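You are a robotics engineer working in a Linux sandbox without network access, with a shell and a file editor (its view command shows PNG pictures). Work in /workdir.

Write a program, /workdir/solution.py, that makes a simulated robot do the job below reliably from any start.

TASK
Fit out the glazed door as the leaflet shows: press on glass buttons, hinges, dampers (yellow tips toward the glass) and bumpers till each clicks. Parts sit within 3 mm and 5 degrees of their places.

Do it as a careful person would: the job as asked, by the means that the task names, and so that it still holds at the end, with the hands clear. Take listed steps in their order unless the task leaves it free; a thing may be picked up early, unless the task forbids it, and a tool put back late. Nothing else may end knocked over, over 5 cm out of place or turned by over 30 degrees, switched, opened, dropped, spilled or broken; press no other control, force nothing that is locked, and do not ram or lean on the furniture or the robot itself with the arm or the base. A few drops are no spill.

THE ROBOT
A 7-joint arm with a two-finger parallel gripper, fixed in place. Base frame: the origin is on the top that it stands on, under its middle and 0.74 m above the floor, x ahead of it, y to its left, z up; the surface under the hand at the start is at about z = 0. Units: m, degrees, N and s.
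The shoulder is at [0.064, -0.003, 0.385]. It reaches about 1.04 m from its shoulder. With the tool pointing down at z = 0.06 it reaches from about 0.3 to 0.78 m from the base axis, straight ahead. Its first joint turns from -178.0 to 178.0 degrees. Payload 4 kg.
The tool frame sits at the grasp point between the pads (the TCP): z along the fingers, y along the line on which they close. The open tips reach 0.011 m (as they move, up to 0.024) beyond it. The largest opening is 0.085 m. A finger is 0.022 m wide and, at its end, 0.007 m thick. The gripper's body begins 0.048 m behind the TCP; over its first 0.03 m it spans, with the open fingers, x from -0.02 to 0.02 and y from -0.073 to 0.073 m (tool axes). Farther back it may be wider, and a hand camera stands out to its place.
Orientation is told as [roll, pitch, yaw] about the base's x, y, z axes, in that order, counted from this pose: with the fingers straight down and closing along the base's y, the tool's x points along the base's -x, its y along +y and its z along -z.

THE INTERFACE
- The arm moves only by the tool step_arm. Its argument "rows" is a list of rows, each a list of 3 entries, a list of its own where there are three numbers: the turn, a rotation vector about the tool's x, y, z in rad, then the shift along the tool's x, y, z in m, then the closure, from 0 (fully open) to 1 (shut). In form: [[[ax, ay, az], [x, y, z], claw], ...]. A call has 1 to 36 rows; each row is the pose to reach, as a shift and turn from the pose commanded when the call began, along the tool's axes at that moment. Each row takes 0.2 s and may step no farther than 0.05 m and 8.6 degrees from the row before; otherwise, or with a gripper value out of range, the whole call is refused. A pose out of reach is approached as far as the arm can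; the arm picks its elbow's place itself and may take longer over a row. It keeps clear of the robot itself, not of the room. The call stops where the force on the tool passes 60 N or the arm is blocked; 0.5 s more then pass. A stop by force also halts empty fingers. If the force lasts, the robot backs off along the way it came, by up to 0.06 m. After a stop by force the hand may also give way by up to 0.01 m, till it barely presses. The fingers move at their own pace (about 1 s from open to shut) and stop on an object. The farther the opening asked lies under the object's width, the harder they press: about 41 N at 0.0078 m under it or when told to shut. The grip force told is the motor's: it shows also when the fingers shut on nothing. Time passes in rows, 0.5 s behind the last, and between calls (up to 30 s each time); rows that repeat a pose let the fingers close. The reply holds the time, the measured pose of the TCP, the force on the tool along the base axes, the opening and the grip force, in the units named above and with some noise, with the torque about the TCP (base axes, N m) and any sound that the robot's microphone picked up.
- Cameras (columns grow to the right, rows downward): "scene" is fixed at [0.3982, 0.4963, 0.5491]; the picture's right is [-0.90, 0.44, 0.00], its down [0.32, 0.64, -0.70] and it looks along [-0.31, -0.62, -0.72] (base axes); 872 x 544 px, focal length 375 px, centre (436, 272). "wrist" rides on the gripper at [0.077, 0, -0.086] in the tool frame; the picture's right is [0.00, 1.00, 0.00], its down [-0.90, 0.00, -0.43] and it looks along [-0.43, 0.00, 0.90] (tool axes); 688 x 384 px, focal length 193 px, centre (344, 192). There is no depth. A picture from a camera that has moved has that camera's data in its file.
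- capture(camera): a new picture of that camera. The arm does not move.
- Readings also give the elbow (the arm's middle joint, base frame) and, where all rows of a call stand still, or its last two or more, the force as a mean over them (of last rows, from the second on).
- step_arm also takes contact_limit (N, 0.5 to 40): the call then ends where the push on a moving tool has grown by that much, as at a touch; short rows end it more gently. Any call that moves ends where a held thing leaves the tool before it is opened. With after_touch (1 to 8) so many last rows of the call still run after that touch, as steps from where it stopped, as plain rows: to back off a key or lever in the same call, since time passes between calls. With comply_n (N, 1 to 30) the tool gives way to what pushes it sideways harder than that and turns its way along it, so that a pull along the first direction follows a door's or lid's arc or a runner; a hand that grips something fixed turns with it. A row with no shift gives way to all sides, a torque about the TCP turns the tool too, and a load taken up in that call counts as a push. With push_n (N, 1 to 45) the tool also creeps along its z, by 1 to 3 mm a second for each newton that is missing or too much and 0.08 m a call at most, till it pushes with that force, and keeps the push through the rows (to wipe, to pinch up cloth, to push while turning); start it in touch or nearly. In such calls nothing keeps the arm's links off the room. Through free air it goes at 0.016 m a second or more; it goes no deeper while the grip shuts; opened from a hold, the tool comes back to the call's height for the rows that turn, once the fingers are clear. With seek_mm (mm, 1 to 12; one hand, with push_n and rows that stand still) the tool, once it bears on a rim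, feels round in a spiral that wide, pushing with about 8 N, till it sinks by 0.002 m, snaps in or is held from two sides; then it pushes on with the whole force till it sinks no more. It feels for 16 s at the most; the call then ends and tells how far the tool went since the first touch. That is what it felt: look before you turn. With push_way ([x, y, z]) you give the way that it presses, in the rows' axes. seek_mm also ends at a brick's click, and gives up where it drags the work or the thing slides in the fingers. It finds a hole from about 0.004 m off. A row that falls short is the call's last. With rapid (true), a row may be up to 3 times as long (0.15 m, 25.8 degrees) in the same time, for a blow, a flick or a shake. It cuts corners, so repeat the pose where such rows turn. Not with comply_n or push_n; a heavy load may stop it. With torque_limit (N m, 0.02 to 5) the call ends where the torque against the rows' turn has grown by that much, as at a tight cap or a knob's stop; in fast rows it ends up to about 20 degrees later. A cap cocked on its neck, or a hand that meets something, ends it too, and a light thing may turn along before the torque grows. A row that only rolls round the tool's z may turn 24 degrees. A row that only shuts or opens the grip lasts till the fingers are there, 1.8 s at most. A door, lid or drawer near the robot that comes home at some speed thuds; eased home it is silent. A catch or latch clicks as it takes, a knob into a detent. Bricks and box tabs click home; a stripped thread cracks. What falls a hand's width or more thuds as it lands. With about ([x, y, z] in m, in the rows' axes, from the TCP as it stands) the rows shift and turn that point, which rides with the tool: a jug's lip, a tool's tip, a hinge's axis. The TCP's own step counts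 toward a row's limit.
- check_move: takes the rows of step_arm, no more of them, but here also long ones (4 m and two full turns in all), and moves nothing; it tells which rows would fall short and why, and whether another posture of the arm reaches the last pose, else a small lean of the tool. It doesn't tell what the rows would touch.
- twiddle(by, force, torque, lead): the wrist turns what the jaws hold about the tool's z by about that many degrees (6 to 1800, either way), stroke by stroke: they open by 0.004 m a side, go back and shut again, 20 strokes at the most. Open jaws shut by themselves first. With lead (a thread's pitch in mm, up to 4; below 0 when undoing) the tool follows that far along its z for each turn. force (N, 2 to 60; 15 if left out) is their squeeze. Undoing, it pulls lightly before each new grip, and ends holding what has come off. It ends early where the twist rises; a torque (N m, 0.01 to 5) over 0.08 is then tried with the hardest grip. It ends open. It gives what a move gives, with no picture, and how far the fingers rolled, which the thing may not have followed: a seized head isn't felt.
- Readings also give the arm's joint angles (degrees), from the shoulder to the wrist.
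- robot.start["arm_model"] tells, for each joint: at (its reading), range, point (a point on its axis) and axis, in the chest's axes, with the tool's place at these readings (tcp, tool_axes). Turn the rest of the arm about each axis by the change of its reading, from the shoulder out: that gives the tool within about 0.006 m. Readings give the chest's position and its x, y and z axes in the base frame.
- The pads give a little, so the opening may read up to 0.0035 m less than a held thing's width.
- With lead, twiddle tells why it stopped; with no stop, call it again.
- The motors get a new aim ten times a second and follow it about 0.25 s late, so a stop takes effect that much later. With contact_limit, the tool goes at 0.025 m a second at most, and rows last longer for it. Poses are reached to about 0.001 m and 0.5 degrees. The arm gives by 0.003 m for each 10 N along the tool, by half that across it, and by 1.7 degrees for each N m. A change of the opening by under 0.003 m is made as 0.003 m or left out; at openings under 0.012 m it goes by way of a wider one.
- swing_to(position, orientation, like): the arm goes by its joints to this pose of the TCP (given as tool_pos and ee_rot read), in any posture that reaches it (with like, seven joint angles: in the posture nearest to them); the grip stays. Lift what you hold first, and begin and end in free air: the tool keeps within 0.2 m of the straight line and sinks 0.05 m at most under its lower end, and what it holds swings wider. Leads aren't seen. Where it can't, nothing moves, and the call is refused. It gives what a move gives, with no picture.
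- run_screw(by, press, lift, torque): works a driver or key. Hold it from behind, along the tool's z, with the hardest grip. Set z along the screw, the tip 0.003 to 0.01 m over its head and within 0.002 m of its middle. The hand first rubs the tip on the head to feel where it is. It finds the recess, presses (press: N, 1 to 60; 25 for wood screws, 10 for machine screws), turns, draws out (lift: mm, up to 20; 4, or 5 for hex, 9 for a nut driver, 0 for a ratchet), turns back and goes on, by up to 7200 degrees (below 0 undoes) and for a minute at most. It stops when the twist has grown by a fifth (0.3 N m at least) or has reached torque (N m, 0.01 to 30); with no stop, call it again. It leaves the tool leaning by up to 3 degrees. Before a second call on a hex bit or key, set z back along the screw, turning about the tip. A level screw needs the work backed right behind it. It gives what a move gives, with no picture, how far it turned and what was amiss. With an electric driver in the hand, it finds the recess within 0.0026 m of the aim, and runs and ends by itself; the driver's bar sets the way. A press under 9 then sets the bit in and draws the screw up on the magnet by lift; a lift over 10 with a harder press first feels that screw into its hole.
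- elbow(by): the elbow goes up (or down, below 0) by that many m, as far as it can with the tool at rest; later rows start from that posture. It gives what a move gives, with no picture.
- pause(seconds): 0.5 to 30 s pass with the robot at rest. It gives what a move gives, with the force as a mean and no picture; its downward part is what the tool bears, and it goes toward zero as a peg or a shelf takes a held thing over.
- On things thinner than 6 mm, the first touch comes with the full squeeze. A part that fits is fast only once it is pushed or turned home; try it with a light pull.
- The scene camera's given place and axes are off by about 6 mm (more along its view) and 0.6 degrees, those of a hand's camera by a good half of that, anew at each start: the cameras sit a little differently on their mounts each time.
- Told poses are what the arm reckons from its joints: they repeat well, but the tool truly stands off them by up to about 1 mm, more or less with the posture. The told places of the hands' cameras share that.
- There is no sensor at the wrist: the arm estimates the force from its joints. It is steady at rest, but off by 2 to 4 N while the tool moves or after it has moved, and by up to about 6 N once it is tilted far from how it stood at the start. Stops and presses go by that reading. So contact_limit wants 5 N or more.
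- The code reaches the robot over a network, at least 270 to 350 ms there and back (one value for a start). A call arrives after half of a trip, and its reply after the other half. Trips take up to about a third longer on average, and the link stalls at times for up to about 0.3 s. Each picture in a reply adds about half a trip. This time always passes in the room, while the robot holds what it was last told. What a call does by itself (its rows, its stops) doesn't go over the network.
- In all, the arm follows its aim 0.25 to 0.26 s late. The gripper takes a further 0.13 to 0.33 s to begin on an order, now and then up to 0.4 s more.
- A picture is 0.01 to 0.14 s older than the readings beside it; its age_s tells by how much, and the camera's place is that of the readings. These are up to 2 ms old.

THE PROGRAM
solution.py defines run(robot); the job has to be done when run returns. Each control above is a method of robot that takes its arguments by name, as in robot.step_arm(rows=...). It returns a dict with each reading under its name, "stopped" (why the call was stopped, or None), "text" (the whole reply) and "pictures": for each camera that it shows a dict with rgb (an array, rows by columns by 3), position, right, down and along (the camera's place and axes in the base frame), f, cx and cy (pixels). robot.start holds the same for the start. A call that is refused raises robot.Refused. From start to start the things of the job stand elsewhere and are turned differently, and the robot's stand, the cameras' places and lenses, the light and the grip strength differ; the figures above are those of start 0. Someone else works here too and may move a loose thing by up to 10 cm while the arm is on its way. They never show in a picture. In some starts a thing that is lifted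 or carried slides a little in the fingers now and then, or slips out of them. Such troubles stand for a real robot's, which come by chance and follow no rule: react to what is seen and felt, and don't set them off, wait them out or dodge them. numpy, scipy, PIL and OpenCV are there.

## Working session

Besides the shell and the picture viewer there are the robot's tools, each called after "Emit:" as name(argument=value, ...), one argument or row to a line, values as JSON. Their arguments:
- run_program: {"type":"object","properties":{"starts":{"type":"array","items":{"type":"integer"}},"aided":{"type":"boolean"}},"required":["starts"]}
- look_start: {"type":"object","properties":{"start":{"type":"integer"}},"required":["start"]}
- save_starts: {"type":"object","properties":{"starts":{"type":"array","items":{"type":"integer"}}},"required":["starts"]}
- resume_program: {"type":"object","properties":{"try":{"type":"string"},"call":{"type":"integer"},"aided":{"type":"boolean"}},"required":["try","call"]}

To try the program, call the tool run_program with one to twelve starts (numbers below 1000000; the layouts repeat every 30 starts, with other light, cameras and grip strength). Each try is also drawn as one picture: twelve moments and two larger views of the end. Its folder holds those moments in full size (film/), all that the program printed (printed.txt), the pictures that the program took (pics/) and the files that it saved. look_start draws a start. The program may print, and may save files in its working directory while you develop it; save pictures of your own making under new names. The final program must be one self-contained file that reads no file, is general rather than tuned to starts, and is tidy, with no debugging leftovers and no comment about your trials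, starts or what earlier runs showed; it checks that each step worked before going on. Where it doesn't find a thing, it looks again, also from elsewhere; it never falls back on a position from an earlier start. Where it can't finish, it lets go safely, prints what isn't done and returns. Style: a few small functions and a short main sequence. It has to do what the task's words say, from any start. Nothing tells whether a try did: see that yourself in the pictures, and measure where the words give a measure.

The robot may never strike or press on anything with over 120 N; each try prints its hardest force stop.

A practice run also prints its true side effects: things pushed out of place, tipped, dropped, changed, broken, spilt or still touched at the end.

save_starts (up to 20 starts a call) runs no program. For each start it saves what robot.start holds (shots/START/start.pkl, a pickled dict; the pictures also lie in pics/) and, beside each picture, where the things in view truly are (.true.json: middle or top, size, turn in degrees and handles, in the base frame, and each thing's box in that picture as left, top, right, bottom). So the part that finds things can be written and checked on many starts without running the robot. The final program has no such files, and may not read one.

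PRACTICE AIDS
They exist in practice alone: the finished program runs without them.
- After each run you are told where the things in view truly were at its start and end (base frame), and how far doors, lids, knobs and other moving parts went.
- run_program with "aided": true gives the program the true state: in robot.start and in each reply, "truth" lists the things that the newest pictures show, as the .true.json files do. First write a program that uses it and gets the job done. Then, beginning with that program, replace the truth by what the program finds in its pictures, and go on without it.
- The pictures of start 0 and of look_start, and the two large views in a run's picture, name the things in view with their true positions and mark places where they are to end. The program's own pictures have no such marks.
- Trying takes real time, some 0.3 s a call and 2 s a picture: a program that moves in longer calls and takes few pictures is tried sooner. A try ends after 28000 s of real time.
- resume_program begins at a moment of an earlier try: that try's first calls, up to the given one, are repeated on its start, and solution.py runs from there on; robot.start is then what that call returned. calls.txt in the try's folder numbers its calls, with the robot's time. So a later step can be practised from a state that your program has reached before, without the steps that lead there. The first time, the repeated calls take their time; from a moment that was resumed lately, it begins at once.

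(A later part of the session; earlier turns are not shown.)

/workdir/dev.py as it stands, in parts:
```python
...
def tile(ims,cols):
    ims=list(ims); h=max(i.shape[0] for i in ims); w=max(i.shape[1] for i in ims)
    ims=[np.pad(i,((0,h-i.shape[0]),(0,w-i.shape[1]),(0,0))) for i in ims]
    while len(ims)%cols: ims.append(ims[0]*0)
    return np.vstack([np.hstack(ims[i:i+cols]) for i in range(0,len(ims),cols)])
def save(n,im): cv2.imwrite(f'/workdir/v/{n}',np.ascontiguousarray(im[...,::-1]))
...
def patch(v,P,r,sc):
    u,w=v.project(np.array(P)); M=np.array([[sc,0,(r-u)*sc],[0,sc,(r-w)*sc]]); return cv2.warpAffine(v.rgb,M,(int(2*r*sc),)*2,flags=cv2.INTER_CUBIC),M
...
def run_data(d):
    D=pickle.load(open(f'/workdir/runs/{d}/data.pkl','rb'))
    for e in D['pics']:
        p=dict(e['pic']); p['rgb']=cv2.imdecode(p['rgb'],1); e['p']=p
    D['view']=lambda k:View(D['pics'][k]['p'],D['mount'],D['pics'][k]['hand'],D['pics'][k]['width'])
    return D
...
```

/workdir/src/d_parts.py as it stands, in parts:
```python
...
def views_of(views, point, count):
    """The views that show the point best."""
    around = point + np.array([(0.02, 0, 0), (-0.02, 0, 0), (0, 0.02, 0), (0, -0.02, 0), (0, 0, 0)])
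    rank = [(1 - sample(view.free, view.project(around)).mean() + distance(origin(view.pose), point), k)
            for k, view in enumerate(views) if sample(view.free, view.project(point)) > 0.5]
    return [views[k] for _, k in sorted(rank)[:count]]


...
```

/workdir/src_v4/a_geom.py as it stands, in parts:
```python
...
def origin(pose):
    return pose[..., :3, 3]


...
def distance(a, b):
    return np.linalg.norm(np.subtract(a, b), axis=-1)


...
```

```bash
cd /workdir; cat src/f_job.py
```

```text
# ---------------------------------------------------------------- planning a move

Target = namedtuple("Target", "goals floor depth slack lead hover")
Plan = namedtuple("Plan", "cost pinch grip pick target")
NO_PLAN = Plan(np.inf, None, None, None, None)


def lean_of(hands):
    return angle(hands[..., :3, 2], -UP)


def lean_costs(hands):
    return np.where(lean_of(hands) < 88, (lean_of(hands) / 45) ** 2, np.inf)


def raised(poses, height):
    return shift(0, 0, height) @ poses


def backed(poses, length=0.045):
    return poses @ shift(0, 0, -length)


def twins(kind, pose):
    """The poses in which the part looks the same as in this one."""
    if not kind.round:
        return pose[None]
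    level = np.degrees(np.arctan2(-pose[2, 0], pose[2, 1])) if abs(pose[2, 2]) < 0.999 else 0
    return pose @ turn("z", level + np.arange(0, 360, 15))


def slants(part, pinch):
    """Poses from which closing fingers bring the part into line, and what each costs."""
    if pinch.turns:
        return twins(part.kind, part.pose), 0
    steps = np.array([0, -1, 1, -2, 2])
    return part.pose @ pinch.frame @ turn("y", steps * min(10, 0.2 / pinch.width)) @ inverse(pinch.frame), 0.7 * steps ** 2


def hand_turns(pinch):
    """The hand's orientations in a part's frame that close across the pinch."""
    lean, flip = grid(np.arange(-180, 180, 5), [90] if pinch.turns else [90, 270])
    return rotation(pinch.frame) @ turn("x", lean) @ turn("z", flip) @ DOWN


def fingertips(pinch):
    """The corners of the fingertips: of their faces when shut on the pinch, and of their backs when open."""
    profile = [(pinch.width / 2, 0), (pinch.opening / 2 + 0.0075, 0), (pinch.opening / 2 + 0.0135, -0.0065)]
    return np.array([(x, side * y, z) for x in (-0.011, 0.011) for side in (-1, 1) for y, z in profile])


def fouls(kind, pinch, grip):
    """Whether the open fingers would run into the part itself on their way to that grip."""
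    centres, radii = hand_balls(pinch.opening)
    return not kind.round and clearance(carry(np.array([grip, backed(grip)]), centres), radii, kind.shape.blocks).min() < MM


def lifts(pinch, grips, target):
    """How high above each goal the part is when the fingers of each grip meet the floor."""
    lowest = (carry(grips, fingertips(pinch)) @ target.goals[:, 2, :3].T).min(-2) + target.goals[:, 2, 3]
    return np.maximum(target.floor + MM - lowest, 0)


def place_pads(pinch, turned, starts, target, boxes, firmness):
    """For a hand so turned in the part's frame: the best grip, its cost, and which of the starts it suits.
    A grip is the firmer, the deeper the pinch lies between the pads."""
    across, deep = grid(np.arange(-10.5, 11, 0.75) * MM, np.arange(-1, 13, 0.5) * MM)
    grips = shift(origin(pinch.frame)) @ turned @ shift(across, 0, deep)
    x, _, z = np.moveaxis(carry(inverse(grips), pinch.patch), -1, 0) / MM
    firm, lift = (ramp(np.abs(x), 11.5, 9) * ramp(z, 0.5, -7.5)).mean(1), lifts(pinch, grips, target).min(1)
    free = clearance(carry(starts, carry(grips, fingertips(pinch))[:, None]), 0.0011, boxes) > 0
    costs = 5 * (1 - firm) ** 2 + 20 * np.abs(across) + 25 * np.abs(deep - 0.006) + 1e4 * lift ** 2
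    costs[(firm < firmness) | (lift > target.slack) | ~free.any(1)] = np.inf
    if target.lead.any():
        centres, radii = hand_balls(pinch.opening)
        costs[clearance(carry(raised(target.goals[0], target.hover) @ grips, centres), radii, [PLATE]) < 0] = np.inf
    k = np.argmin(costs - 0.3 * free.mean(1))
    return grips[k], costs[k], free[k]


def way_down(bench, pinch, grip, target):
    """The best way to lower a part so gripped to one of the goals: from afar to above the lead, down to the hover,
    level to above the goal, down, and away again. Where the fingers would meet the floor first, the part may be
    let go higher by up to the slack."""
    hands, lift, lead = target.goals @ grip, lifts(pinch, grip, target), shift(target.lead)
    low, near = raised(hands, lift), raised(hands, np.maximum(target.hover, lift))
    high = lead @ raised(hands, np.maximum(target.depth, lift) + 0.005)
    return bench.arm.choose(np.stack([backed(high), high, lead @ near, near, low, backed(low)], 1),
                            np.where(lift <= target.slack, lean_costs(hands), np.inf), pinch.opening, bench.boxes())


def way_up(arm, pinch, grasps, costs, boxes):
    """The best way to one of the grasps: from afar, down, lifted, and away again."""
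    lifted = raised(grasps, 0.014)
    return arm.choose(np.stack([backed(grasps), grasps, lifted, backed(lifted)], 1), costs, pinch.opening, boxes)


def plan_move(bench, part, pinch, target, room, firmness):
    """The best grip for taking the part to the target, with the way to pick it."""
    turned, (starts, extra) = hand_turns(pinch), slants(part, pinch)
    pick_costs, place_costs = lean_costs(starts @ turned[:, None]) + extra, lean_costs(target.goals @ turned[:, None])
    for bad in bench.bad_grasps:
        likeness = np.abs((starts @ turned[:, None] * bad)[..., :3, :3].sum(-2)).min(-1)
        pick_costs[likeness > np.cos(np.radians(12))] = np.inf
    bounds, best = pick_costs.min(1) + place_costs.min(1), NO_PLAN
    near = [each for each in bench.boxes(room) if clearance(middle(part)[None], 0.06, [each]) < 0]
    for k in np.argsort(bounds):
        if bounds[k] + 1 >= best.cost:
            break
        upright = np.isfinite(pick_costs[k])
        grip, cost, free = place_pads(pinch, turned[k], starts[upright], target, near, firmness)
        if cost + bounds[k] + 0.5 < best.cost and not fouls(part.kind, pinch, grip):
            cost += way_down(bench, pinch, grip, target).cost
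            if cost + pick_costs[k].min() < best.cost:
                way = way_up(bench.arm, pinch, starts[upright][free] @ grip, pick_costs[k][upright][free], bench.boxes(room))
                best = min(best, Plan(cost + way.cost, pinch, grip, way, target), key=lambda plan: plan.cost)
    return best


def openness(spots, walls):
    """How well each spot suits a part: clear of the walls, and where the arm reaches with ease."""
    return np.minimum(clearance(spots[:, None], 0, walls + STAND), 0.11) - 0.3 * np.abs(distance(spots, 0) - 0.53)


def table_target(bench, part, turned):
    """A target on open spots of the table, for the part so turned."""
    shape, spots = part.kind.shape, origin(bench.on_table(*grid(np.arange(-0.56, 0.57, 0.04), np.arange(-0.3, 0.1, 0.04))))
    merit = openness(spots + 0.01 * UP, bench.boxes()[1:]) - 0.05 * distance(spots, middle(part))
    spots = spots[np.argsort(-merit)[[0, 3, 8]]]
    places = (shift(spots)[:, None] @ turn("z", bearing(spots)[:, None] + np.arange(0, 360, 30))).reshape(-1, 4, 4)
    goals = places @ turned @ shift(-shape.middle)
    goals[:, 2, 3] += spots[0, 2] - carry(goals, shape.corners)[..., 2].min(1)
    return Target(goals, spots[0, 2], 0.012, 0.007, np.zeros(3), 0.017)


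def seat_target(bench, kind, seat):
    """A target at the seat. Where the robot's base plate overhangs it, the part comes down ahead of the plate
    and hovers low enough to pass under it."""
    corners, leads = carry(seat, kind.shape.corners), np.arange(0, 0.05, 0.005)[:, None] * seat[:3, 1]
    place, half = PLATE
    lead = leads[np.argmax(clearance((corners + leads[:, None]) * (1, 1, 0) + place[2, 3] * UP, 0.003, [PLATE]) > 0)]
    hover = place[2, 3] - half[2] - corners[:, 2].max() - 0.0025 if lead.any() else kind.depth + 0.005
    return Target(twins(kind, seat), bench.door[2, 3], kind.depth, kind.slack, lead, hover)


def level_axis(part):
    """The level direction about which the part has tipped over."""
    pose = twins(part.kind, part.pose)[0]
    return unit(pose[:3, np.argmin(np.abs(pose[2, :2]))] * (1, 1, 0))


def rough_pinches(part):
    """Level pinches across the part as it lies, from all sides, the narrowest first."""
    centre, pinches = origin(part.pose @ part.kind.pinches[0].frame), []
    headings = bearing(level_axis(part)) + np.arange(0, 180, 30 if part.kind.round else 90)
    for frame in inverse(part.pose) @ shift(centre) @ turn("z", headings):
        x, y, _ = carry(inverse(frame), part.kind.shape.points).T
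        low, high = np.percentile(x[np.abs(y) < 0.015], (0, 100))
        width, frame = high - low, frame @ shift((low + high) / 2, 0, 0)
        pinches.append(pinch_across(frame, width, 0.006, 0.006, play=0.007, give=width - 0.007))
    return sorted((pinch for pinch in pinches if pinch.width < 0.055), key=lambda pinch: pinch.width)


def seat_plans(bench, part, seat, firmness):
    return (plan_move(bench, part, pinch, seat, room, firmness) for pinch in part.kind.pinches for room in (0.004, 0.0015))


def handy_target(bench, part, seat):
    """A target on the table, with the part so turned that it is easily taken from there to the seat."""
    table = table_target(bench, part, part.kind.rests[0])
    costs = [min(plan_move(bench, part._replace(pose=goal), pinch, seat, 0.004, 0.25).cost for pinch in part.kind.pinches)
             for goal in table.goals[:12]]
    return table._replace(goals=table.goals[np.argsort(costs)[:3]])


def plans(bench, part, seat):
    """Plans for the part, the safest first: straight to the seat; to the open table, so near to upright that it can
    be taken anew there; or by any pinch at all to the open table, turned toward upright if that can be done."""
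    pinch = part.kind.pinches[0]
    for firmness in (0.45, 0.25):
        yield from seat_plans(bench, part, seat, 0.25 if seat.lead.any() else firmness)
        if not part.kind.round and part.pose[2, 2] > 0.9:
            yield plan_move(bench, part, pinch, handy_target(bench, part, seat), 0.0015, firmness)
        for tilt in (0, 20, -20, 40, -40, -60, 60):
            yield plan_move(bench, part, pinch, table_target(bench, part, turn("x", tilt)), 0.0015, firmness)
    for degrees in np.unique(np.minimum((0, 35, 60, 90, 110), angle(part.pose[:3, 2], UP)))[::-1]:
        both = spin(np.radians([[degrees], [-degrees]]) * level_axis(part)) @ rotation(part.pose)
        target = table_target(bench, part, both[np.argmax(both[:, 2, 2])])
        yield from (plan_move(bench, part, pinch, target, 0.001, 0.4) for pinch in rough_pinches(part))


def slides(bench, part):
    """Shifts that take the part toward open space without running into anything, the best first."""
    heading, length = grid(np.arange(0, 360, 7.5), (0.015, 0.03, 0.06, 0.12, 0.2, 0.3))
    steps, walls = origin(rotation(bench.door) @ turn("z", heading) @ shift(length, 0, 0)), []
    points, free = carry(part.pose, part.kind.shape.points[::4]), length > 0
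    for pose, half in bench.boxes() + STAND:
        low = points[points[:, 2] < pose[2, 3] + half[2] - 0.004]
        if len(low):
            walls.append((pose, half + 0.02 * UP))
            gaps = clearance(low + np.linspace(0, steps, 13)[..., None, :], 0, walls[-1:])
            free &= gaps.min(0) > np.minimum(gaps[0], 0.002) - 0.0015
    order = np.argsort(5 * length - 100 * openness(middle(part) + steps, walls))
    return (unit(steps) * np.minimum(length, 0.08)[:, None])[order[free[order]]]


def plan_drag(bench, part):
    """A way for the shut fingers to draw the part along: from afar, above it, on its top, and to the end."""
    line = origin(part.pose @ part.kind.pinches[0].frame) + np.arange(0.02, 0, -MM)[:, None] * UP
    top = line[np.argmax(clearance(line[:, None], 0, part.kind.shape.boxes(part.pose)) < 0)]
    turned, lean = attitudes((0, 15, 30), 15)
    ends = np.stack(grid((-0.008, 0, 0.008), (-0.005, 0, 0.005), 0), -1)
    hands = combine(shift(top) @ turned, shift(-ends))
    rise = hands[:, 2, 3] - top[2] - np.abs(hands[:, 2, :2]) @ (0.008, 0.005)
    effort = lean.repeat(len(ends)) / 15 + np.tile(100 * distance(ends, 0), len(turned))
    hands, effort = hands[rise > -1e-5], effort[rise > -1e-5]
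    above, on = raised(hands, 0.008), raised(hands, -0.003)
    for step in slides(bench, part)[:25]:
        paths = np.stack([backed(above), above, on, shift(step / 2) @ on, shift(step) @ on], 1)
        way = bench.arm.choose(paths, effort, 0, bench.boxes(MM))
        if way.poses is not None:
            return way
    raise Trouble(f"the {part.kind.name} cannot be gripped where it lies")


# ---------------------------------------------------------------- handling

def still_there(view, part):
    offsets = np.stack(grid(*[np.arange(-2, 3) * MM] * 2, [0]), -1)
    hidden = screened(origin(view.pose), carry(part.pose, part.kind.shape.points)).mean()
    return hidden > 0.4 or evidence([view], part.kind.shape, part.pose, offsets, 1.2).max() > 0.55 * part.score


def pick(bench, part, plan):
    """Takes the part, if it is still there, and lifts it."""
    arm, kind, pinch, (near, grasp, lifted, away) = bench.arm, part.kind, plan.pinch, plan.pick.poses
    arm.grip(pinch.opening)
    arm.travel(plan.pick, bench.boxes() + kind.shape.boxes(part.pose))
    arm.move(near, rest=2)
    if not still_there(bench.picture(), part):
        raise Trouble(f"the {kind.name} is no longer where it was")
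    if arm.move(grasp, contact_limit=9):
        arm.settle(grasp)
        arm.grip(0)
    if arm.closure < 1 or not pinch.least < arm.width < pinch.width + 0.0045:
        let_go(arm, pinch.opening)
        raise Trouble(f"the fingers did not get hold of the {kind.name}")
    arm.load = carry(inverse(plan.grip), kind.shape.corners[::3])
    arm.move(lifted, pace=0.007)
    arm.move(away, pace=0.015)


def let_go(arm, opening=None, **options):
    """Opens the fingers a little, or to that opening, and draws the hand back."""
    arm.load = NOTHING
    arm.grip(opening or arm.width + PLAY, **options)
    arm.move(raised(backed(arm.pose), 0.003), pace=0.015)


def lower(arm, high, low):
    """Goes to the high pose, then gently to the low one or till something is touched; tells whether it got there."""
    arm.move(high)
    arm.settle(high)
    return arm.move(low, pace=0.002, contact_limit=6)


def push_home(arm, clicks, forces):
    """Pushes down ever harder till there is a click beyond those counted."""
    for force in forces:
        if arm.clicks == clicks:
            arm.stay(5, **arm.downward(force))


def regauged(bench, kind, plan):
    """The plan with the grip that a picture shows now, for a part may slide and tip in the fingers."""
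    hand, views, shape = bench.arm.pose, [bench.picture()], kind.shape
    pose = hand @ inverse(plan.grip)
    pivot = shift(origin(pose @ plan.pinch.frame)) @ rotation(hand)
    guesses = pivot @ turn("y", np.arange(-12, 13, 6)) @ inverse(pivot) @ pose
    starts = starting_poses(views, shape, guesses, np.arange(-6, 17)[:, None] * MM * hand[:3, 2], 1.5, 3)
    poses = [refine(views, shape, start, HELD, hand, (3, 2, 2, 1.5, 1.5)) for start in starts]
    best = max(poses, key=partial(match, views, shape))
    return plan._replace(grip=inverse(best) @ hand) if match(views, shape, best) > match(views, shape, pose) + 0.15 else plan


def slide_in(arm, high, entry, near):
    """Brings the held part down ahead of the base plate, then level under it; tells whether it got there."""
    if not lower(arm, high, entry):
        arm.stay(5, **arm.downward(14))
        arm.move(entry)
    arm.move(near, pace=0.003, contact_limit=15)
    return distance(origin(arm.pose), origin(near)) < 0.006


def insert(arm, kind, seat, way, plan):
    """Lowers the held part into its seat, feeling for it where it bears on the rim, and pushes it.
    The fingers open while they still push, lest they draw the part out again."""
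    def on_rim():
        return (arm.pose @ inverse(plan.grip))[2, 3] - seat[2, 3] > kind.depth - 0.0025 and arm.clicks == clicks

    clicks, (far, high, entry, near, low, _) = arm.clicks, way.poses
    firm = not kind.round and plan.pinch is kind.pinches[0]
    glides = kind.glides if not plan.target.lead.any() or slide_in(arm, high, entry, near) else ()
    for count, glide in enumerate(glides):
        above, below = shift(seat[:3, 1] * glide) @ np.array([near, low])
        lower(arm, above, below)
        for force, options in ((14, {}), (22, {"seek_mm": 5 if count else 2.5})):
            if on_rim():
                arm.stay(5, **arm.downward(force), **options)
        if not on_rim():
            push_home(arm, clicks, (22, 32) if firm else (22,))
        if arm.clicks > clicks or not (on_rim() or firm and kind is DAMPER):
            return let_go(arm, plan.pinch.opening, **arm.downward(8))
        arm.move(raised(arm.pose, max(above[2, 3] - arm.pose[2, 3], 0.002)))
    for pose in (entry, high, far):
        arm.move(pose, pace=0.01)
    raise Trouble(f"the {kind.name} did not go in")


def inspect(bench, kind, seat):
    """The part that is at or near the seat."""
    views, shape = bench.look(origin(seat @ shift(kind.shape.middle)), CLOSE_SPOTS), kind.shape.seated()
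    offsets = np.stack(grid(*[np.arange(-4, 5) * 2 * MM] * 2, np.arange(0, 5) * 2 * MM), -1)
    pose = refine(views, shape, starting_poses(views, shape, [seat], offsets, 2, 1)[0], (0.01, 0.01, 0.01, 0.1, 0.1, 0.1))
    return Part(kind, pose, match(views, shape, pose))


def plan_press(bench, part):
    """A way for the fingertips to come just above the part, flat or with an edge, as near its middle as they can."""
    opening, points = part.kind.press
    spots, turned = part.pose @ shift(np.array(points) * MM), hand_turns(part.kind.pinches[0])
    if not opening:
        turned = combine(combine(turn("z", np.arange(0, 360, 15)), turned), turn("z", (0, 90)))
    hands = combine(spots, turned[lean_of(turned) < 65])
    edges = np.clip(hands[:, 2, :3] / 0.15, -1, 1) * (0.011, 0 if opening else 0.007, 0)
    above = raised(hands @ shift(edges), 0.005)
    costs = 2 * lean_costs(hands) + 300 * distance(origin(hands), origin(spots[0]))
    return bench.arm.choose(np.stack([backed(above), above], 1), costs, opening, bench.boxes())


def press(bench, kind, seat):
    """Presses the part at that seat with the fingertips till it clicks, if need be rubbing it to and fro;
    tells whether the part was there."""
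    arm, part = bench.arm, inspect(bench, kind, seat)
    if part.score < 0.6 * kind.trust or distance(origin(part.pose)[:2], origin(seat)[:2]) > 0.005:
        return False
    way, clicks = plan_press(bench, part), arm.clicks
    arm.travel(way, bench.boxes() + kind.shape.boxes(part.pose))
    arm.grip(kind.press[0])
    lower(arm, way.poses[1], raised(way.poses[1], -0.005))
    push_home(arm, clicks, (22, 32, 40))
    for step in (-0.003, 0.006, -0.003):
        if arm.clicks == clicks and not kind.round:
            arm.move(shift(seat[:3, 1] * step) @ arm.pose, pace=0.0005, rest=3, **arm.downward(30))
    arm.move(raised(arm.pose, 0.008))
    arm.move(way.poses[0])
    return True


def secure(bench):
    """Presses the fitted parts again, the latest first, till any that was heard to pop out has clicked anew."""
    arm = bench.arm
    for kind, seat in bench.done[::-1]:
        if arm.clicks - arm.pops < len(bench.done):
            press(bench, kind, bench.door @ seat)
    arm.pops = arm.clicks - len(bench.done)


def drag(bench, part):
    """Draws a part that cannot be gripped toward open space; returns where it should then be."""
    arm, way = bench.arm, plan_drag(bench, part)
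    _, above, on, _, end = way.poses
    arm.grip(0)
    arm.travel(way, bench.boxes() + part.kind.shape.boxes(part.pose))
    lower(arm, above, raised(on, -0.002))
    arm.move(end @ inverse(on) @ arm.pose, pace=0.004, contact_limit=12)
    arm.move(backed(raised(arm.pose, 0.01)), pace=0.015)
    return end @ inverse(on) @ part.pose


def put_back(bench, plan):
    """Lays the held part down where it was taken from or, failing that, right below; returns its pose."""
    arm = bench.arm
    try:
        arm.travel(plan.pick._replace(poses=plan.pick.poses[::-1]), bench.boxes())
        lower(arm, plan.pick.poses[2], plan.pick.poses[1])
    except Dropped:
        raise
    except Trouble:
        arm.move(raised(arm.pose, -arm.pose[2, 3]), pace=0.005, contact_limit=6)
    pose = arm.pose @ inverse(plan.grip)
    let_go(arm)
    return pose


# ---------------------------------------------------------------- the job

def deliver(bench, kind, plan, seat):
    """Carries the held part to the plan's target. Returns None when it has clicked at the seat, else its new pose."""
    arm, way = bench.arm, way_down(bench, plan.pinch, plan.grip, plan.target)
    arm.travel(way, bench.boxes())
    if plan.target.floor < bench.door[2, 3]:
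        high, low = way.poses[[1, 4]]
        lower(arm, high, low)
        let_go(arm)
        return low @ inverse(plan.grip)
    seen = regauged(bench, kind, plan) if kind is HINGE else plan
    better = way if seen is plan else way_down(bench, plan.pinch, seen.grip, plan.target)
    if better.poses is not None:
        plan, way = seen, better
    clicks, pops = arm.clicks, arm.pops
    insert(arm, kind, bench.door @ seat, way, plan)
    if arm.clicks > clicks and arm.pops == pops:
        return None
    bench.follow_door()
    return None if press(bench, kind, bench.door @ seat) and arm.clicks > clicks else bench.door @ seat


def attempt(bench, part, seat):
    """Takes the part to its seat, or to a better place for that; tells whether it has clicked at the seat."""
    arm, kind, pose = bench.arm, part.kind, part.pose
    target = seat_target(bench, kind, bench.door @ seat)
    plan = next((plan for plan in plans(bench, part, target) if plan is not NO_PLAN), None)
    try:
        try:
            if plan is None:
                bench.bad_grasps.clear()
                pose = drag(bench, part)
                return False
            bench.bad_grasps.append(plan.pick.poses[1])
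            pick(bench, part, plan)
            pose = deliver(bench, kind, plan, seat)
            bench.bad_grasps.clear()
        finally:
            if len(arm.load):
                pose = put_back(bench, plan)
    except Dropped:
        arm.grip(0.02)
        bench.bad_grasps.clear()
        pose = shift(*arm.pose[:2, 3], floor_height(origin(arm.pose), bench.floors()) + 0.01) @ shift(-kind.shape.middle)
        raise
    finally:
        if pose is not None:
            bench.loose.insert(0, Part(kind, pose, 1))
    return pose is None


def install(bench, kind, seat):
    """Fits one part of that kind at the seat, starting over after each mishap."""
    count = len(bench.done)
    for _ in range(20):
        try:
            if len(bench.done) == count and attempt(bench, bench.locate(kind), seat):
                bench.done.append((kind, seat))
            if len(bench.done) > count:
                secure(bench)
                return bench.follow_door()
        except Trouble as trouble:
            print(f"Trying again with a {kind.name}: {trouble}.")
    raise Trouble(f"a {kind.name} could not be fitted")


def run(robot):
    bench = Bench(Arm(robot))
    try:
        bench.find_door()
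        bench.survey(False)
        for kind, seat in SEATS:
            install(bench, kind, seat)
    except Trouble as trouble:
        print(f"Stopped: {trouble}. Not fitted: {', '.join(kind.name for kind, _ in SEATS[len(bench.done):])}.")
```

```bash
cd /workdir; cat sumlog.sh; cat runs/049_start27/printed.txt; W=170 sh sumlog.sh runs/049_start27 | tail -70
```

```text
# usage: sh sumlog.sh runs/033*   -> the notable lines
for d in "$@"; do echo "== $d"; grep -h "!\|pop\|thud\|refused\|near\|failed\|TEST\|GAVE\|scan\|survey\|table\|stopped [a-z]\|press False\|seat inf room 0$" $d/log.txt | grep -v "held thing left\|lowered" | cut -c1-${W:-170}; done
Trying again with a glass button: the glass button is no longer where it was.
Trying again with a bumper: no bumper was found.
fitted 10 clicks 10 pops 0 real 928
== runs/049_start27
[190 c97 r133] survey [('button', 466, -508, 0.95), ('button', 146, -467, 0.9), ('button', 362, -337, 0.88), ('button', 61, -421, 0.8), ('damper', 332, 203, 0.64), ('damp
[335 c170 r191]   near False [0.019] err [ 37.4 -83.5   1.1] true tilt 43 yaw -39.0
[335 c170 r191]   ! pick the glass button is no longer where it was
[357 c186 r201]   scan 2
[1000 c522 r516]   plan table tilt 0 w 0.014 5.5 room 0.0015 0.45 leans 35 55 grip [ 0.   1.  -5.4]
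[1394 c722 r700] survey []
[1394 c722 r700]   ! locate no bumper was found
[1614 c837 r787] survey [('bumper', 212, -363, 0.54)]
[1638 c845 r856]   plan table tilt 36 w 0.019 3.6 room 0.001 0.4 leans 5 38 grip [-9.2 -5.9  4.1]
```

```bash
cd /workdir; for s in 22 23 24 25 26 29; do echo == $s; cat runs/049_start$s/printed.txt | cut -c1-200; tail -1 runs/049_start$s/calls.txt | cut -c1-100; done
```

```text
== 22
fitted 10 clicks 10 pops 0 real 593
619 1172.8 s capture
== 23
fitted 10 clicks 10 pops 0 real 777
766 1534.4 s capture
== 24
fitted 10 clicks 10 pops 0 real 709
653 1304.8 s capture
== 25
Trying again with a damper: the damper is no longer where it was.
fitted 10 clicks 10 pops 0 real 809
755 1529.2 s capture
== 26
fitted 10 clicks 10 pops 0 real 834
760 1536.2 s capture
== 29
fitted 10 clicks 10 pops 0 real 857
710 1393.1 s capture
```

```bash
cd /workdir; awk '/^\[9[6-9][0-9] |^\[1[0-9][0-9][0-9] /' runs/049_start27/log.txt | cut -c1-260 | head -80; cat debug.py | head -150
```

```text
[962 c501 r484]   held w 0.0224 top 0.104 err [ 1.2 -0.6 -3. ] true tilt 2 yaw -90.0 my tilt 0
[967 c503 r486]   lowered [ 0.6  0.8 -0.3  0.3 -0.3 -0.1] None
[968 c504 r487]   push 22  F 21.4 w 0.0224  snap [ 0.6  0.9 -2.6 -0.3 -0.1 -0.1]
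[970 c505 r488]   open 8  F 0.3 w 0.0336   -6.3
[985 c512 r492]   door moved [ 0.2 -0.3 -0. ] [([-0.0, 0.4], -0.07)]
[985 c512 r492] DONE damper
[1000 c522 r499] seen bumper [ 0.45  -0.357  0.006] tilt 90 score 0.6 err [ 0.2  0.  -0.9] true tilt 90 yaw -150.0
[1000 c522 r502]   plan seat inf room 0.004 0.45
[1000 c522 r504]   plan seat inf room 0.0015 0.45
[1000 c522 r516]   plan table tilt 0 w 0.014 5.5 room 0.0015 0.45 leans 35 55 grip [ 0.   1.  -5.4]
[1053 c541 r536]   lowered [  -0.3    0.5    6.     0.4    0.2 -180. ] None
[1071 c553 r545] seen bumper [ 0.098 -0.54   0.008] tilt 0 score 0.83 err [-0.1 -0.5 -0.9] true tilt 0 yaw -176.0
[1071 c553 r546]   plan seat 0.7 room 0.004 0.45 leans 0 0 grip [ 0.  0. -3.]
[1093 c566 r554]   held w 0.0132 top 0.089 err [-0.5  0.3 -1.6] true tilt 0 yaw -117.0 my tilt 0
[1099 c570 r557]   lowered [ 0.1  0.2  3.9  0.1 -0.4 -0. ] None
[1101 c571 r559]   push 22  F 23.0 w 0.0136   [ 0.   0.3  3.   0.1 -0.1 -0. ]
[1103 c572 r560]   open 8  F 13.6 w 0.026   -0.3
[1128 c581 r567]   door moved [-0.  0. -0.] [([-0.0, 0.4], -0.09)]
[1139 c588 r573]   inspect 0.88 [-0.1  0.5  1.7  0.6  0.7  0. ] err [-0.3  0.3 -1.7] true tilt 0 yaw -112.0
[1139 c588 r573]   press at [-0.9  0.8 14. ] lean 1
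[1151 c595 r576]   lowered  None
[1152 c596 r577]   push 22  F 22.2 w 0.0  snap -1.6
[1155 c598 r579]   press True
[1162 c602 r582]   door moved [0.1 0.1 0. ] [([0.1, 0.3], -0.08)]
[1162 c602 r582] DONE bumper
[1174 c609 r591] seen bumper [0.197 0.17  0.03 ] tilt 71 score 0.19 err [-283.4  439.9   -4.4] true tilt 0 yaw -113.0
[1394 c722 r700] survey []
[1394 c722 r700]   ! locate no bumper was found
[1614 c837 r787] survey [('bumper', 212, -363, 0.54)]
[1638 c845 r796] seen bumper [ 0.212 -0.363  0.006] tilt 71 score 0.61 err [ 0.1 -0.  -0.3] true tilt 71 yaw 23.0
[1638 c845 r798]   plan seat inf room 0.004 0.45
[1638 c845 r800]   plan seat inf room 0.0015 0.45
[1638 c845 r817]   plan seat inf room 0.004 0.25
[1638 c845 r819]   plan seat inf room 0.0015 0.25
[1638 c845 r856]   plan table tilt 36 w 0.019 3.6 room 0.001 0.4 leans 5 38 grip [-9.2 -5.9  4.1]
[1704 c863 r875]   lowered [-38.9 -30.1  28.7   0.   38.   52.2] None
[1722 c875 r883] seen bumper [ 0.098 -0.513  0.006] tilt 71 score 0.73 err [ 0.2 -0.4 -0.4] true tilt 71 yaw -117.0
[1722 c875 r886]   plan seat 4.7 room 0.004 0.45 leans 1 70 grip [-0.  -7.5  7.5]
[1757 c892 r899]   held w 0.0132 top 0.08 err [ 0.6 -1.3 -0.4] true tilt 0 yaw -51.0 my tilt 0
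[1764 c897 r904]   lowered [ 0.2 -0.7  8.2 -0.4 -0.2 -0.3] stopped in row 6: the force on
[1766 c898 r905]   push 14  F 14.5 w 0.0136   [ 0.1 -0.7  3.2 -1.  -0.2 -0.5]
[1768 c899 r907]   push 22  F 21.1 w 0.0136   [ 0.  -0.7  3.3 -1.4 -0.2 -0.6]
[1770 c900 r908]   open 8  F 13.1 w 0.0252   -0.1
[1782 c908 r913]   door moved [-0.4  0.1  0. ] [([0.2, 0.7], -0.06)]
[1798 c918 r919]   inspect 0.9 [ 0.4  0.2  1.8 -0.1  0.3 -0.1] err [ 0.4  0.6 -1.7] true tilt 0 yaw -55.0
[1798 c918 r920]   press at [-0.4 -0.  14. ] lean 0
[1809 c925 r922]   lowered  None
[1811 c926 r923]   push 22  F 22.6 w 0.0  snap -1.7
[1814 c928 r925]   press True
[1820 c932 r927]   door moved [ 0.  -0.1 -0. ] [([0.1, 0.7], -0.06)]
[1820 c932 r927] DONE bumper


# ================================================================ practice only
import pickle,time
np.set_printoptions(precision=3,suppress=True,linewidth=220)
_T0=time.time(); _S={'pics':[],'ev':[],'truth':{},'tag':''}
_N={'glass button':'glass button','bumper':'door bumper','hinge':'cup hinge','damper':'clip-on damper'}
_log=open('log.txt','w')
def _say(*a):
    print(f"[{_S['arm'].reply['time_s']:.0f} c{_S['calls']} r{time.time()-_T0:.0f}]",*a,file=_log,flush=True)
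def _rel(a,b):
    d=inverse(a)@b; return np.r_[origin(d)*1e3,np.degrees(Rotation.from_matrix(d[:3,:3]).as_rotvec())].round(1)
def _true(kind,c):
    T=[t for t in _S.get('last',[]) if t['name']==_N[kind.name]]
    if not T: return ''
    t=min(T,key=lambda t:distance(t['centre'],c)); return f"err {((c-t['centre'])*1e3).round(1)} true tilt {t.get('tilt')} yaw {t['yaw']}"
def _wrap(owner,name,after=None,before=None):
    f=getattr(owner,name) if owner else globals()[name]
    def g(*a,**k):
        old=_S['tag']; _S['tag']=name; n=len(_S['pics'])
        if before: before(*a,**k)
        try: r=f(*a,**k)
        except Trouble as e:
            if not hasattr(e,'said'): e.said=1; _say('  !',name,e)
            raise
        finally: _S['tag']=old
        if after: after(r,*a,**k)
        return r
    setattr(owner,name,g) if owner else globals().__setitem__(name,g)
def _ev(what,kind,pose,n,**k): _S['ev'].append(dict(what=what,kind=kind.name,pose=pose,pics=list(range(len(_S['pics'])-n,len(_S['pics']))),t=_S['arm'].reply['time_s'],**k))
class _Spy:
    def __init__(s,r): s.r=r; s.start=r.start; s.Refused=r.Refused
    def __getattr__(s,n):
        def f(**k):
            try: r=getattr(s.r,n)(**k)
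            except s.r.Refused as e:
                _S['calls']+=1; _say('  refused',n,str(e)[:40],_S['arm'].joints.round(),np.round(k.get('like',0))); raise
            _S['calls']+=1
            if n=='capture':
                p=dict(r['pictures'][k['camera']]); p['rgb']=cv2.imencode('.jpg',p['rgb'],[cv2.IMWRITE_JPEG_QUALITY,97,cv2.IMWRITE_JPEG_SAMPLING_FACTOR,cv2.IMWRITE_JPEG_SAMPLING_FACTOR_444])[1]
                _S['pics'].append(dict(tag=_S['tag'],pic=p,hand=_S['arm'].pose,width=_S['arm'].width,truth=r.get('truth'),t=_S['arm'].reply['time_s'])); _S['last']=r.get('truth') or []
            if (r.get('heard') or r.get('stopped') and _S['tag']!='lower') and 'push_n' not in k: _say('   ',n,'heard',r.get('heard'),'stopped',str(r.get('stopped'))[:90],'w',r.get('grip_width'))
            return r
        return f
_tilt=lambda P:round(float(angle(P[:3,2],UP)))
_wrap(Bench,'find_door',lambda r,b:_say('door',origin(b.door),round(bearing(b.door[:3,0]),2),b.mount))
_brief=lambda L:[(p.kind.name[-6:],*(middle(p)[:2]*1e3).round().astype(int).tolist(),round(float(p.score),2)) for p in L]
_wrap(Bench,'survey',lambda r,b,e:(_say('survey',_brief([p for p in b.loose if p.score>p.kind.trust*.9])),_S['ev'].append(dict(what='survey',boards=b.boards,loose=[(p.kind.name,p.pose,p.score) for p in b.loose],t=b.arm.reply['time_s']))))
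_wrap(Bench,'scan',lambda r,b,w,reach:(_S['ev'].append(dict(what='scan',pics=list(range(len(_S['pics'])-len(r),len(_S['pics']))),t=b.arm.reply['time_s'],fitted=[(p.kind.name,p.pose) for p in b.fitted()])),reach<.34 and _say('  scan',len(r))))
_wrap(Bench,'locate')
_fp=fit_part
def fit_part(views,kind,place,boxes,hint=None):
    p=_fp(views,kind,place,boxes,hint)
    if hint is not None: _say('seen',kind.name,middle(p),'tilt',_tilt(p.pose),'score',round(p.score,2),_true(kind,middle(p))); _ev('seen',kind,p.pose,len(views),place=place,hint=hint,boxes=boxes)
    return p
def _plan(r,b,part,pinch,target,room,firm):
    _S['kind']=part.kind
    _S['ev'].append(dict(what='plan',kind=part.kind.name,pose=part.pose,target=tuple(target),boxes=b.boxes(),joints=b.arm.joints,ok=r.grip is not None))
    if r.grip is not None or target.floor>.02: _say('  plan','seat' if target.floor>.02 else f'table tilt {_tilt(target.goals[0])} w {pinch.width:.3f}',round(r.cost,1),'room',room,firm,*(() if r.grip is None else ('leans',round(lean_of(r.pick.poses[1])),round(lean_of(target.goals[0]@r.grip)),'grip',(origin(r.grip)*1e3).round(1))))
_wrap(None,'plan_move',_plan)
def _near(r,v,p):
    _ev('near',p.kind,p.pose,1)
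    if not r: _say('  near',r,evidence([v],p.kind.shape,p.pose,np.zeros((1,3)),1.2),_true(p.kind,middle(p)))
_wrap(None,'still_there',_near)
_wrap(None,'pick')
_wrap(None,'plan_drag',lambda r,b,p:_say('  DRAG',(origin(r.poses[4])-origin(r.poses[2]))*1e3,'lean',round(lean_of(r.poses[0]))))
_wrap(None,'drag',None,lambda b,p:_S.update(goal=p.pose))
def _ins(arm,kind,seat,way,plan):
    grip=plan.grip; _S['held']=inverse(grip); _S['goal']=way.poses[4]@inverse(grip); _S['goal'][2,3]=seat[2,3]
    _S['bench'].picture(); _ev('held',kind,arm.pose@inverse(grip),1,new=arm.pose@inverse(grip)); _say('  held w',arm.width,'top',round(_S['top'],3),_true(kind,carry(arm.pose@inverse(grip),kind.shape.middle[None])[0]),'my tilt',_tilt(arm.pose@inverse(grip)))
def _dl(b,kind,plan,seat): _S.update(top=0,held=inverse(plan.grip),goal=plan.target.goals[0])
_wrap(None,'deliver',None,_dl)
_wrap(None,'insert',None,_ins)
_wrap(None,'regauged',lambda r,b,kind,plan:r is plan or _say('  REGAUGED',_rel(plan.grip,r.grip)))
_wrap(None,'slide_in',lambda r,arm,*a:_say('  slid in',r,_rel(_S['goal'],arm.pose@_S['held'])))
_mv=Arm.move
def _mv2(arm,pose,*a,**k):
    p0=arm.pose; r=_mv(arm,pose,*a,**k)
    if 'push_n' in k: _say('  rub',(origin(arm.pose)-origin(p0))*1e3,arm.reply['force'],arm.reply.get('heard') or '',str(arm.reply['stopped'])[:60])
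    return r
Arm.move=_mv2
_wrap(None,'plan_press',lambda r,b,p:r.poses is None or _say('  press at',_rel(p.pose,r.poses[1])[:3],'lean',round(lean_of(r.poses[1]))))
def _fd0(b): _S['door0']=b.door
def _fd(r,b):
    T=[t for t in _S.get('last',[]) if 'door' in t['name'] and 'bumper' not in t['name']]
    _say('  door moved',_rel(_S['door0'],b.door)[[0,1,5]],[(((origin(b.door)-t['centre'])*1e3).round(1)[:2].tolist(),round(float(bearing(b.door[:3,0])-t['yaw']+45)%90-45,2)) for t in T][:1])
_wrap(Bench,'follow_door',_fd,_fd0)
_lg=let_go
def let_go(arm,width=None,**k):
    if _S['tag']=='pick': _say('  pick failed w',arm.width,'want',width,str(arm.reply['stopped'])[:30],origin(arm.pose),'F',arm.reply['force'],'T',arm.reply['wrist_torque'])
    _lg(arm,width,**k)
_stay=Arm.stay
def _pd(arm,rows=1,**k):
    z=arm.pose[2,3]; _stay(arm,rows,**k)
    if 'push_n' in k:
        q=arm.reply; _say('  push' if rows>1 else '  open',k['push_n'],k.get('seek_mm',''),'F',q['force'][2],'w',q['grip_width'],str(q['stopped'])[17:45],q.get('heard') or '',_rel(_S['goal'],arm.pose@_S['held']) if len(arm.load) else round((arm.pose[2,3]-z)*1e3,1))
Arm.stay=_pd
_wrap(None,'lower',lambda r,arm,h,l:_say('  lowered',_rel(_S['goal'],arm.pose@_S['held']) if len(arm.load) else '',str(arm.reply['stopped'])[:30]))
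_wrap(None,'inspect',lambda r,b,kind,seat:(_ev('inspect',kind,r.pose,3,seat=seat),_say('  inspect',round(r.score,2),_rel(seat,r.pose),_true(kind,carry(seat,kind.shape.middle[None])[0]))))
for _n in('put_back','attempt'): _wrap(None,_n)
_wrap(None,'press',lambda r,*a:_say('  press',r))
_wrap(None,'install',lambda r,b,kind,seat:_say('DONE',kind.name))
_inst=install
def install(bench,kind,seat):
    if kind.name in _SKIP: return
    _S['drops']=_DROP.get(kind.name,0)
    try: _inst(bench,kind,seat)
    except Trouble as e:
        if not(_SKIP or _DROP): raise
        _say('GAVE UP',e)
_sv=Bench.survey
def _svy(b,e):
    _S['sv']=_S.get('sv',0)+1
    if _S['sv']>_MAXSV: raise Trouble('survey budget')
    _sv(b,e)
Bench.survey=_svy
_rng=np.random.default_rng(int(time.time()))
_route=Arm.route
def _rt(arm,goal,boxes):
    c=_route(arm,goal,boxes)
    if len(arm.load):
        P=np.vstack([arm.joints,c]); S=np.concatenate([np.linspace(a,b,9) for a,b in zip(P,P[1:])]); _S['top']=origin(arm.hands(S))[:,2].max()
        if _S.get('drops') and _S['tag']=='deliver':
            _S['drops']-=1; k=int(_rng.uniform(.15,.9)*len(S))
            for j in c[:k//9]: arm.swing(j)
            arm.swing(S[k]); arm.load=NOTHING; _say('  TEST DROP at',origin(arm.pose)); arm.grip(arm.width+.006); arm.stay(3); raise Dropped('test drop')
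    return c
Arm.route=_rt
_init=Bench.__init__
def _binit(s,arm): _init(s,arm); _S['arm']=arm; _S['bench']=s
Bench.__init__=_binit
_run=run
def run(robot):
    _S['calls']=0
    try: _run(_Spy(robot))
    finally:
        b=_S['bench']; pickle.dump(dict(pics=_S['pics'],ev=_S['ev'],door=b.door,mount=b.mount,leaflet=b.leaflet),open('data.pkl','wb')); print('fitted',len(b.done),'clicks',b.arm.clicks,'pops',b.arm.pops,'real',round(time.time()-_T0))
```

```bash
cd /workdir; cat dev.py; grep survey runs/049_start27/log.txt | cut -c1-700; ls runs/049_start27 runs/049_start27/film
```

```text
import pickle,time,json,glob,sys,os
exec(''.join(open(f).read() for f in sorted(glob.glob('/workdir/src/[a-z]_*.py'))))
def truths(s):
    T={}
    for c in ('scene','wrist'):
        for t in json.load(open(f'shots/{s}/pics/000_{c}.true.json'))['things']: T[(t['name'],tuple(t['centre']))]=t
    return list(T.values())
def tip_of(r): return shift(r['tool_pos'])@spin(Rotation.from_euler('xyz',r['ee_rot'],degrees=True).as_rotvec())@DOWN@shift(0,0,TCP_TO_TIP)
def yaw_of(T): return np.degrees(np.arctan2(T[1,0],T[0,0]))
def tile(ims,cols):
    ims=list(ims); h=max(i.shape[0] for i in ims); w=max(i.shape[1] for i in ims)
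    ims=[np.pad(i,((0,h-i.shape[0]),(0,w-i.shape[1]),(0,0))) for i in ims]
    while len(ims)%cols: ims.append(ims[0]*0)
    return np.vstack([np.hstack(ims[i:i+cols]) for i in range(0,len(ims),cols)])
def save(n,im): cv2.imwrite(f'/workdir/v/{n}',np.ascontiguousarray(im[...,::-1]))
def load(d):
    D=pickle.load(open(d+'/data.pkl','rb'))
    for e in D['log']:
        p=dict(e['pic']); p['rgb']=cv2.imdecode(p['rgb'],1); e['view']=View(p,D['mount'],e['hand'],e['width'])
    G=[]
    for e in D['log']:
        if isinstance(e['tag'],dict):
            if G and G[-1][0] is e['tag']: G[-1][1].append(e['view'])
            else: G.append((e['tag'],[e['view']]))
    D['groups']=G; D['survey']=[e['view'] for e in D['log'] if e['tag']=='survey']; D['doorviews']=[e['view'] for e in D['log'] if e['tag']=='door']
    return D
def patch(v,P,r,sc):
    u,w=v.project(np.array(P)); M=np.array([[sc,0,(r-u)*sc],[0,sc,(r-w)*sc]]); return cv2.warpAffine(v.rgb,M,(int(2*r*sc),)*2,flags=cv2.INTER_CUBIC),M
KD={'glass button':BUTTON,'door bumper':BUMPER,'cup hinge':HINGE,'clip-on damper':DAMPER}
SH={k:v.shape for k,v in KD.items()}
np.set_printoptions(precision=3,suppress=True,linewidth=200)
def draw(v,shape,pose,r,sc,extra=None):
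    c=carry(pose,shape.middle[None])[0]; im,M=patch(v,c,r,sc); pts,out,w,pa=shape.outline(v,pose)
    for p,q in zip(v.project(pts)@M[:,:2].T+M[:,2],pa): cv2.circle(im,tuple(np.round(p*16).astype(int)),14,(0,255,0) if q.any() else (255,0,255),-1,cv2.LINE_AA,4)
    if extra: cv2.putText(im,extra,(3,14),0,.45,(255,255,0),1)
    return im
def tilt_of(P): return float(angle(P[:3,2],UP))
DS=sorted(glob.glob('/workdir/runs/01[01]_*'))

def alltruth(D):
    T={}
    for e in D['log']:
        for t in e['truth']: T[(t['name'],tuple(t['centre']))]=t
    return list(T.values())
def offline(s):
    """a Bench for layout s without a robot, with true things"""
    class R: pass
    r=R(); r.start=pickle.load(open(f'/workdir/shots/{s%30}/start.pkl','rb')); return Bench(Arm(r))
def seats_of(door):
    return {'glass button':[door@shift(x,y,0) for x,y in BUTTON_HOLES],'hinge':[door@shift(x,y,0) for x,y in CUP_HOLES],'damper':[door@shift(x,y-.0478,.018) for x,y in CUP_HOLES],'bumper':[door@shift(x,y,0) for x,y in BUMPER_HOLES]}
def run_data(d):
    D=pickle.load(open(f'/workdir/runs/{d}/data.pkl','rb'))
    for e in D['pics']:
        p=dict(e['pic']); p['rgb']=cv2.imdecode(p['rgb'],1); e['p']=p
    D['view']=lambda k:View(D['pics'][k]['p'],D['mount'],D['pics'][k]['hand'],D['pics'][k]['width'])
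    return D
KN={k.name:k for k in KD.values()}
def draw_boxes(v,boxes,sc=2,col=(0,255,255)):
    im=cv2.resize(v.rgb,None,fx=sc,fy=sc,interpolation=cv2.INTER_CUBIC)
    for pose,half in boxes:
        if half.max()>.5: continue
        C=np.array(list(product((-1,1),repeat=3)))
        for a in range(8):
            for b in range(a):
                if (C[a]!=C[b]).sum()==1:
                    P=carry(pose,np.linspace(C[a],C[b],60)*half); P=P[((P-origin(v.pose))@v.pose[:3,2])>.02]
                    for p in (v.project(P)+.5)*sc-.5: cv2.circle(im,tuple(np.round(np.clip(p,-9999,9999)*16).astype(int)),10,col,-1,cv2.LINE_AA,4)
    return im
[190 c97 r133] survey [('button', 466, -508, 0.95), ('button', 146, -467, 0.9), ('button', 362, -337, 0.88), ('button', 61, -421, 0.8), ('damper', 332, 203, 0.64), ('damper', 366, 291, 0.5), ('hinge', 224, 202, 0.66), ('hinge', 232, 313, 0.62), ('bumper', 450, -357, 0.56)]
[1394 c722 r700] survey []
[1614 c837 r787] survey [('bumper', 212, -363, 0.54)]
runs/049_start27:
calls.txt
data.pkl
film
film.png
log.txt
pics
printed.txt
solution.py

runs/049_start27/film:
00_0s.png
01_54s.png
02_107s.png
03_153s.png
04_270s.png
05_428s.png
06_658s.png
07_858s.png
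08_1071s.png
09_1253s.png
10_1544s.png
11_1820s.png
```

```bash
cd /workdir; cat > t.py <<'E'
from dev import *
D=run_data('049_start27')
scans=[e for e in D['ev'] if e['what']=='scan']
surv=[e for e in D['ev'] if e['what']=='survey']
P=np.array([0.212,-0.363,0.006])
ims=[]
for e in scans:
    print(e['t'],len(e['pics']))
    if len(e['pics'])<4: continue
    V=[D['view'](k) for k in e['pics']]
    for v in views_of(V,P,3):
        im,_=patch(v,P,30,4); cv2.putText(im,f"t{e['t']:.0f} d{distance(origin(v.pose),P):.2f}",(3,14),0,.45,(255,255,0),1); ims.append(im)
for s in surv: print(s['t'],[(n,(origin(p)*1e3).round().tolist(),round(sc,2)) for n,p,sc in s['loose'] if n=='bumper'])
save('a.png',tile(ims,3))
E
OMP_NUM_THREADS=1 python t.py
```

```text
190.2 19
357.2 2
1394.3 28
1613.6 27
190.2 [('bumper', [450.0, -357.0, 6.0], np.float64(0.56)), ('bumper', [200.0, 171.0, 32.0], np.float64(0.34))]
1394.3 []
1613.6 [('bumper', [212.0, -363.0, 6.0], np.float64(0.54))]
```

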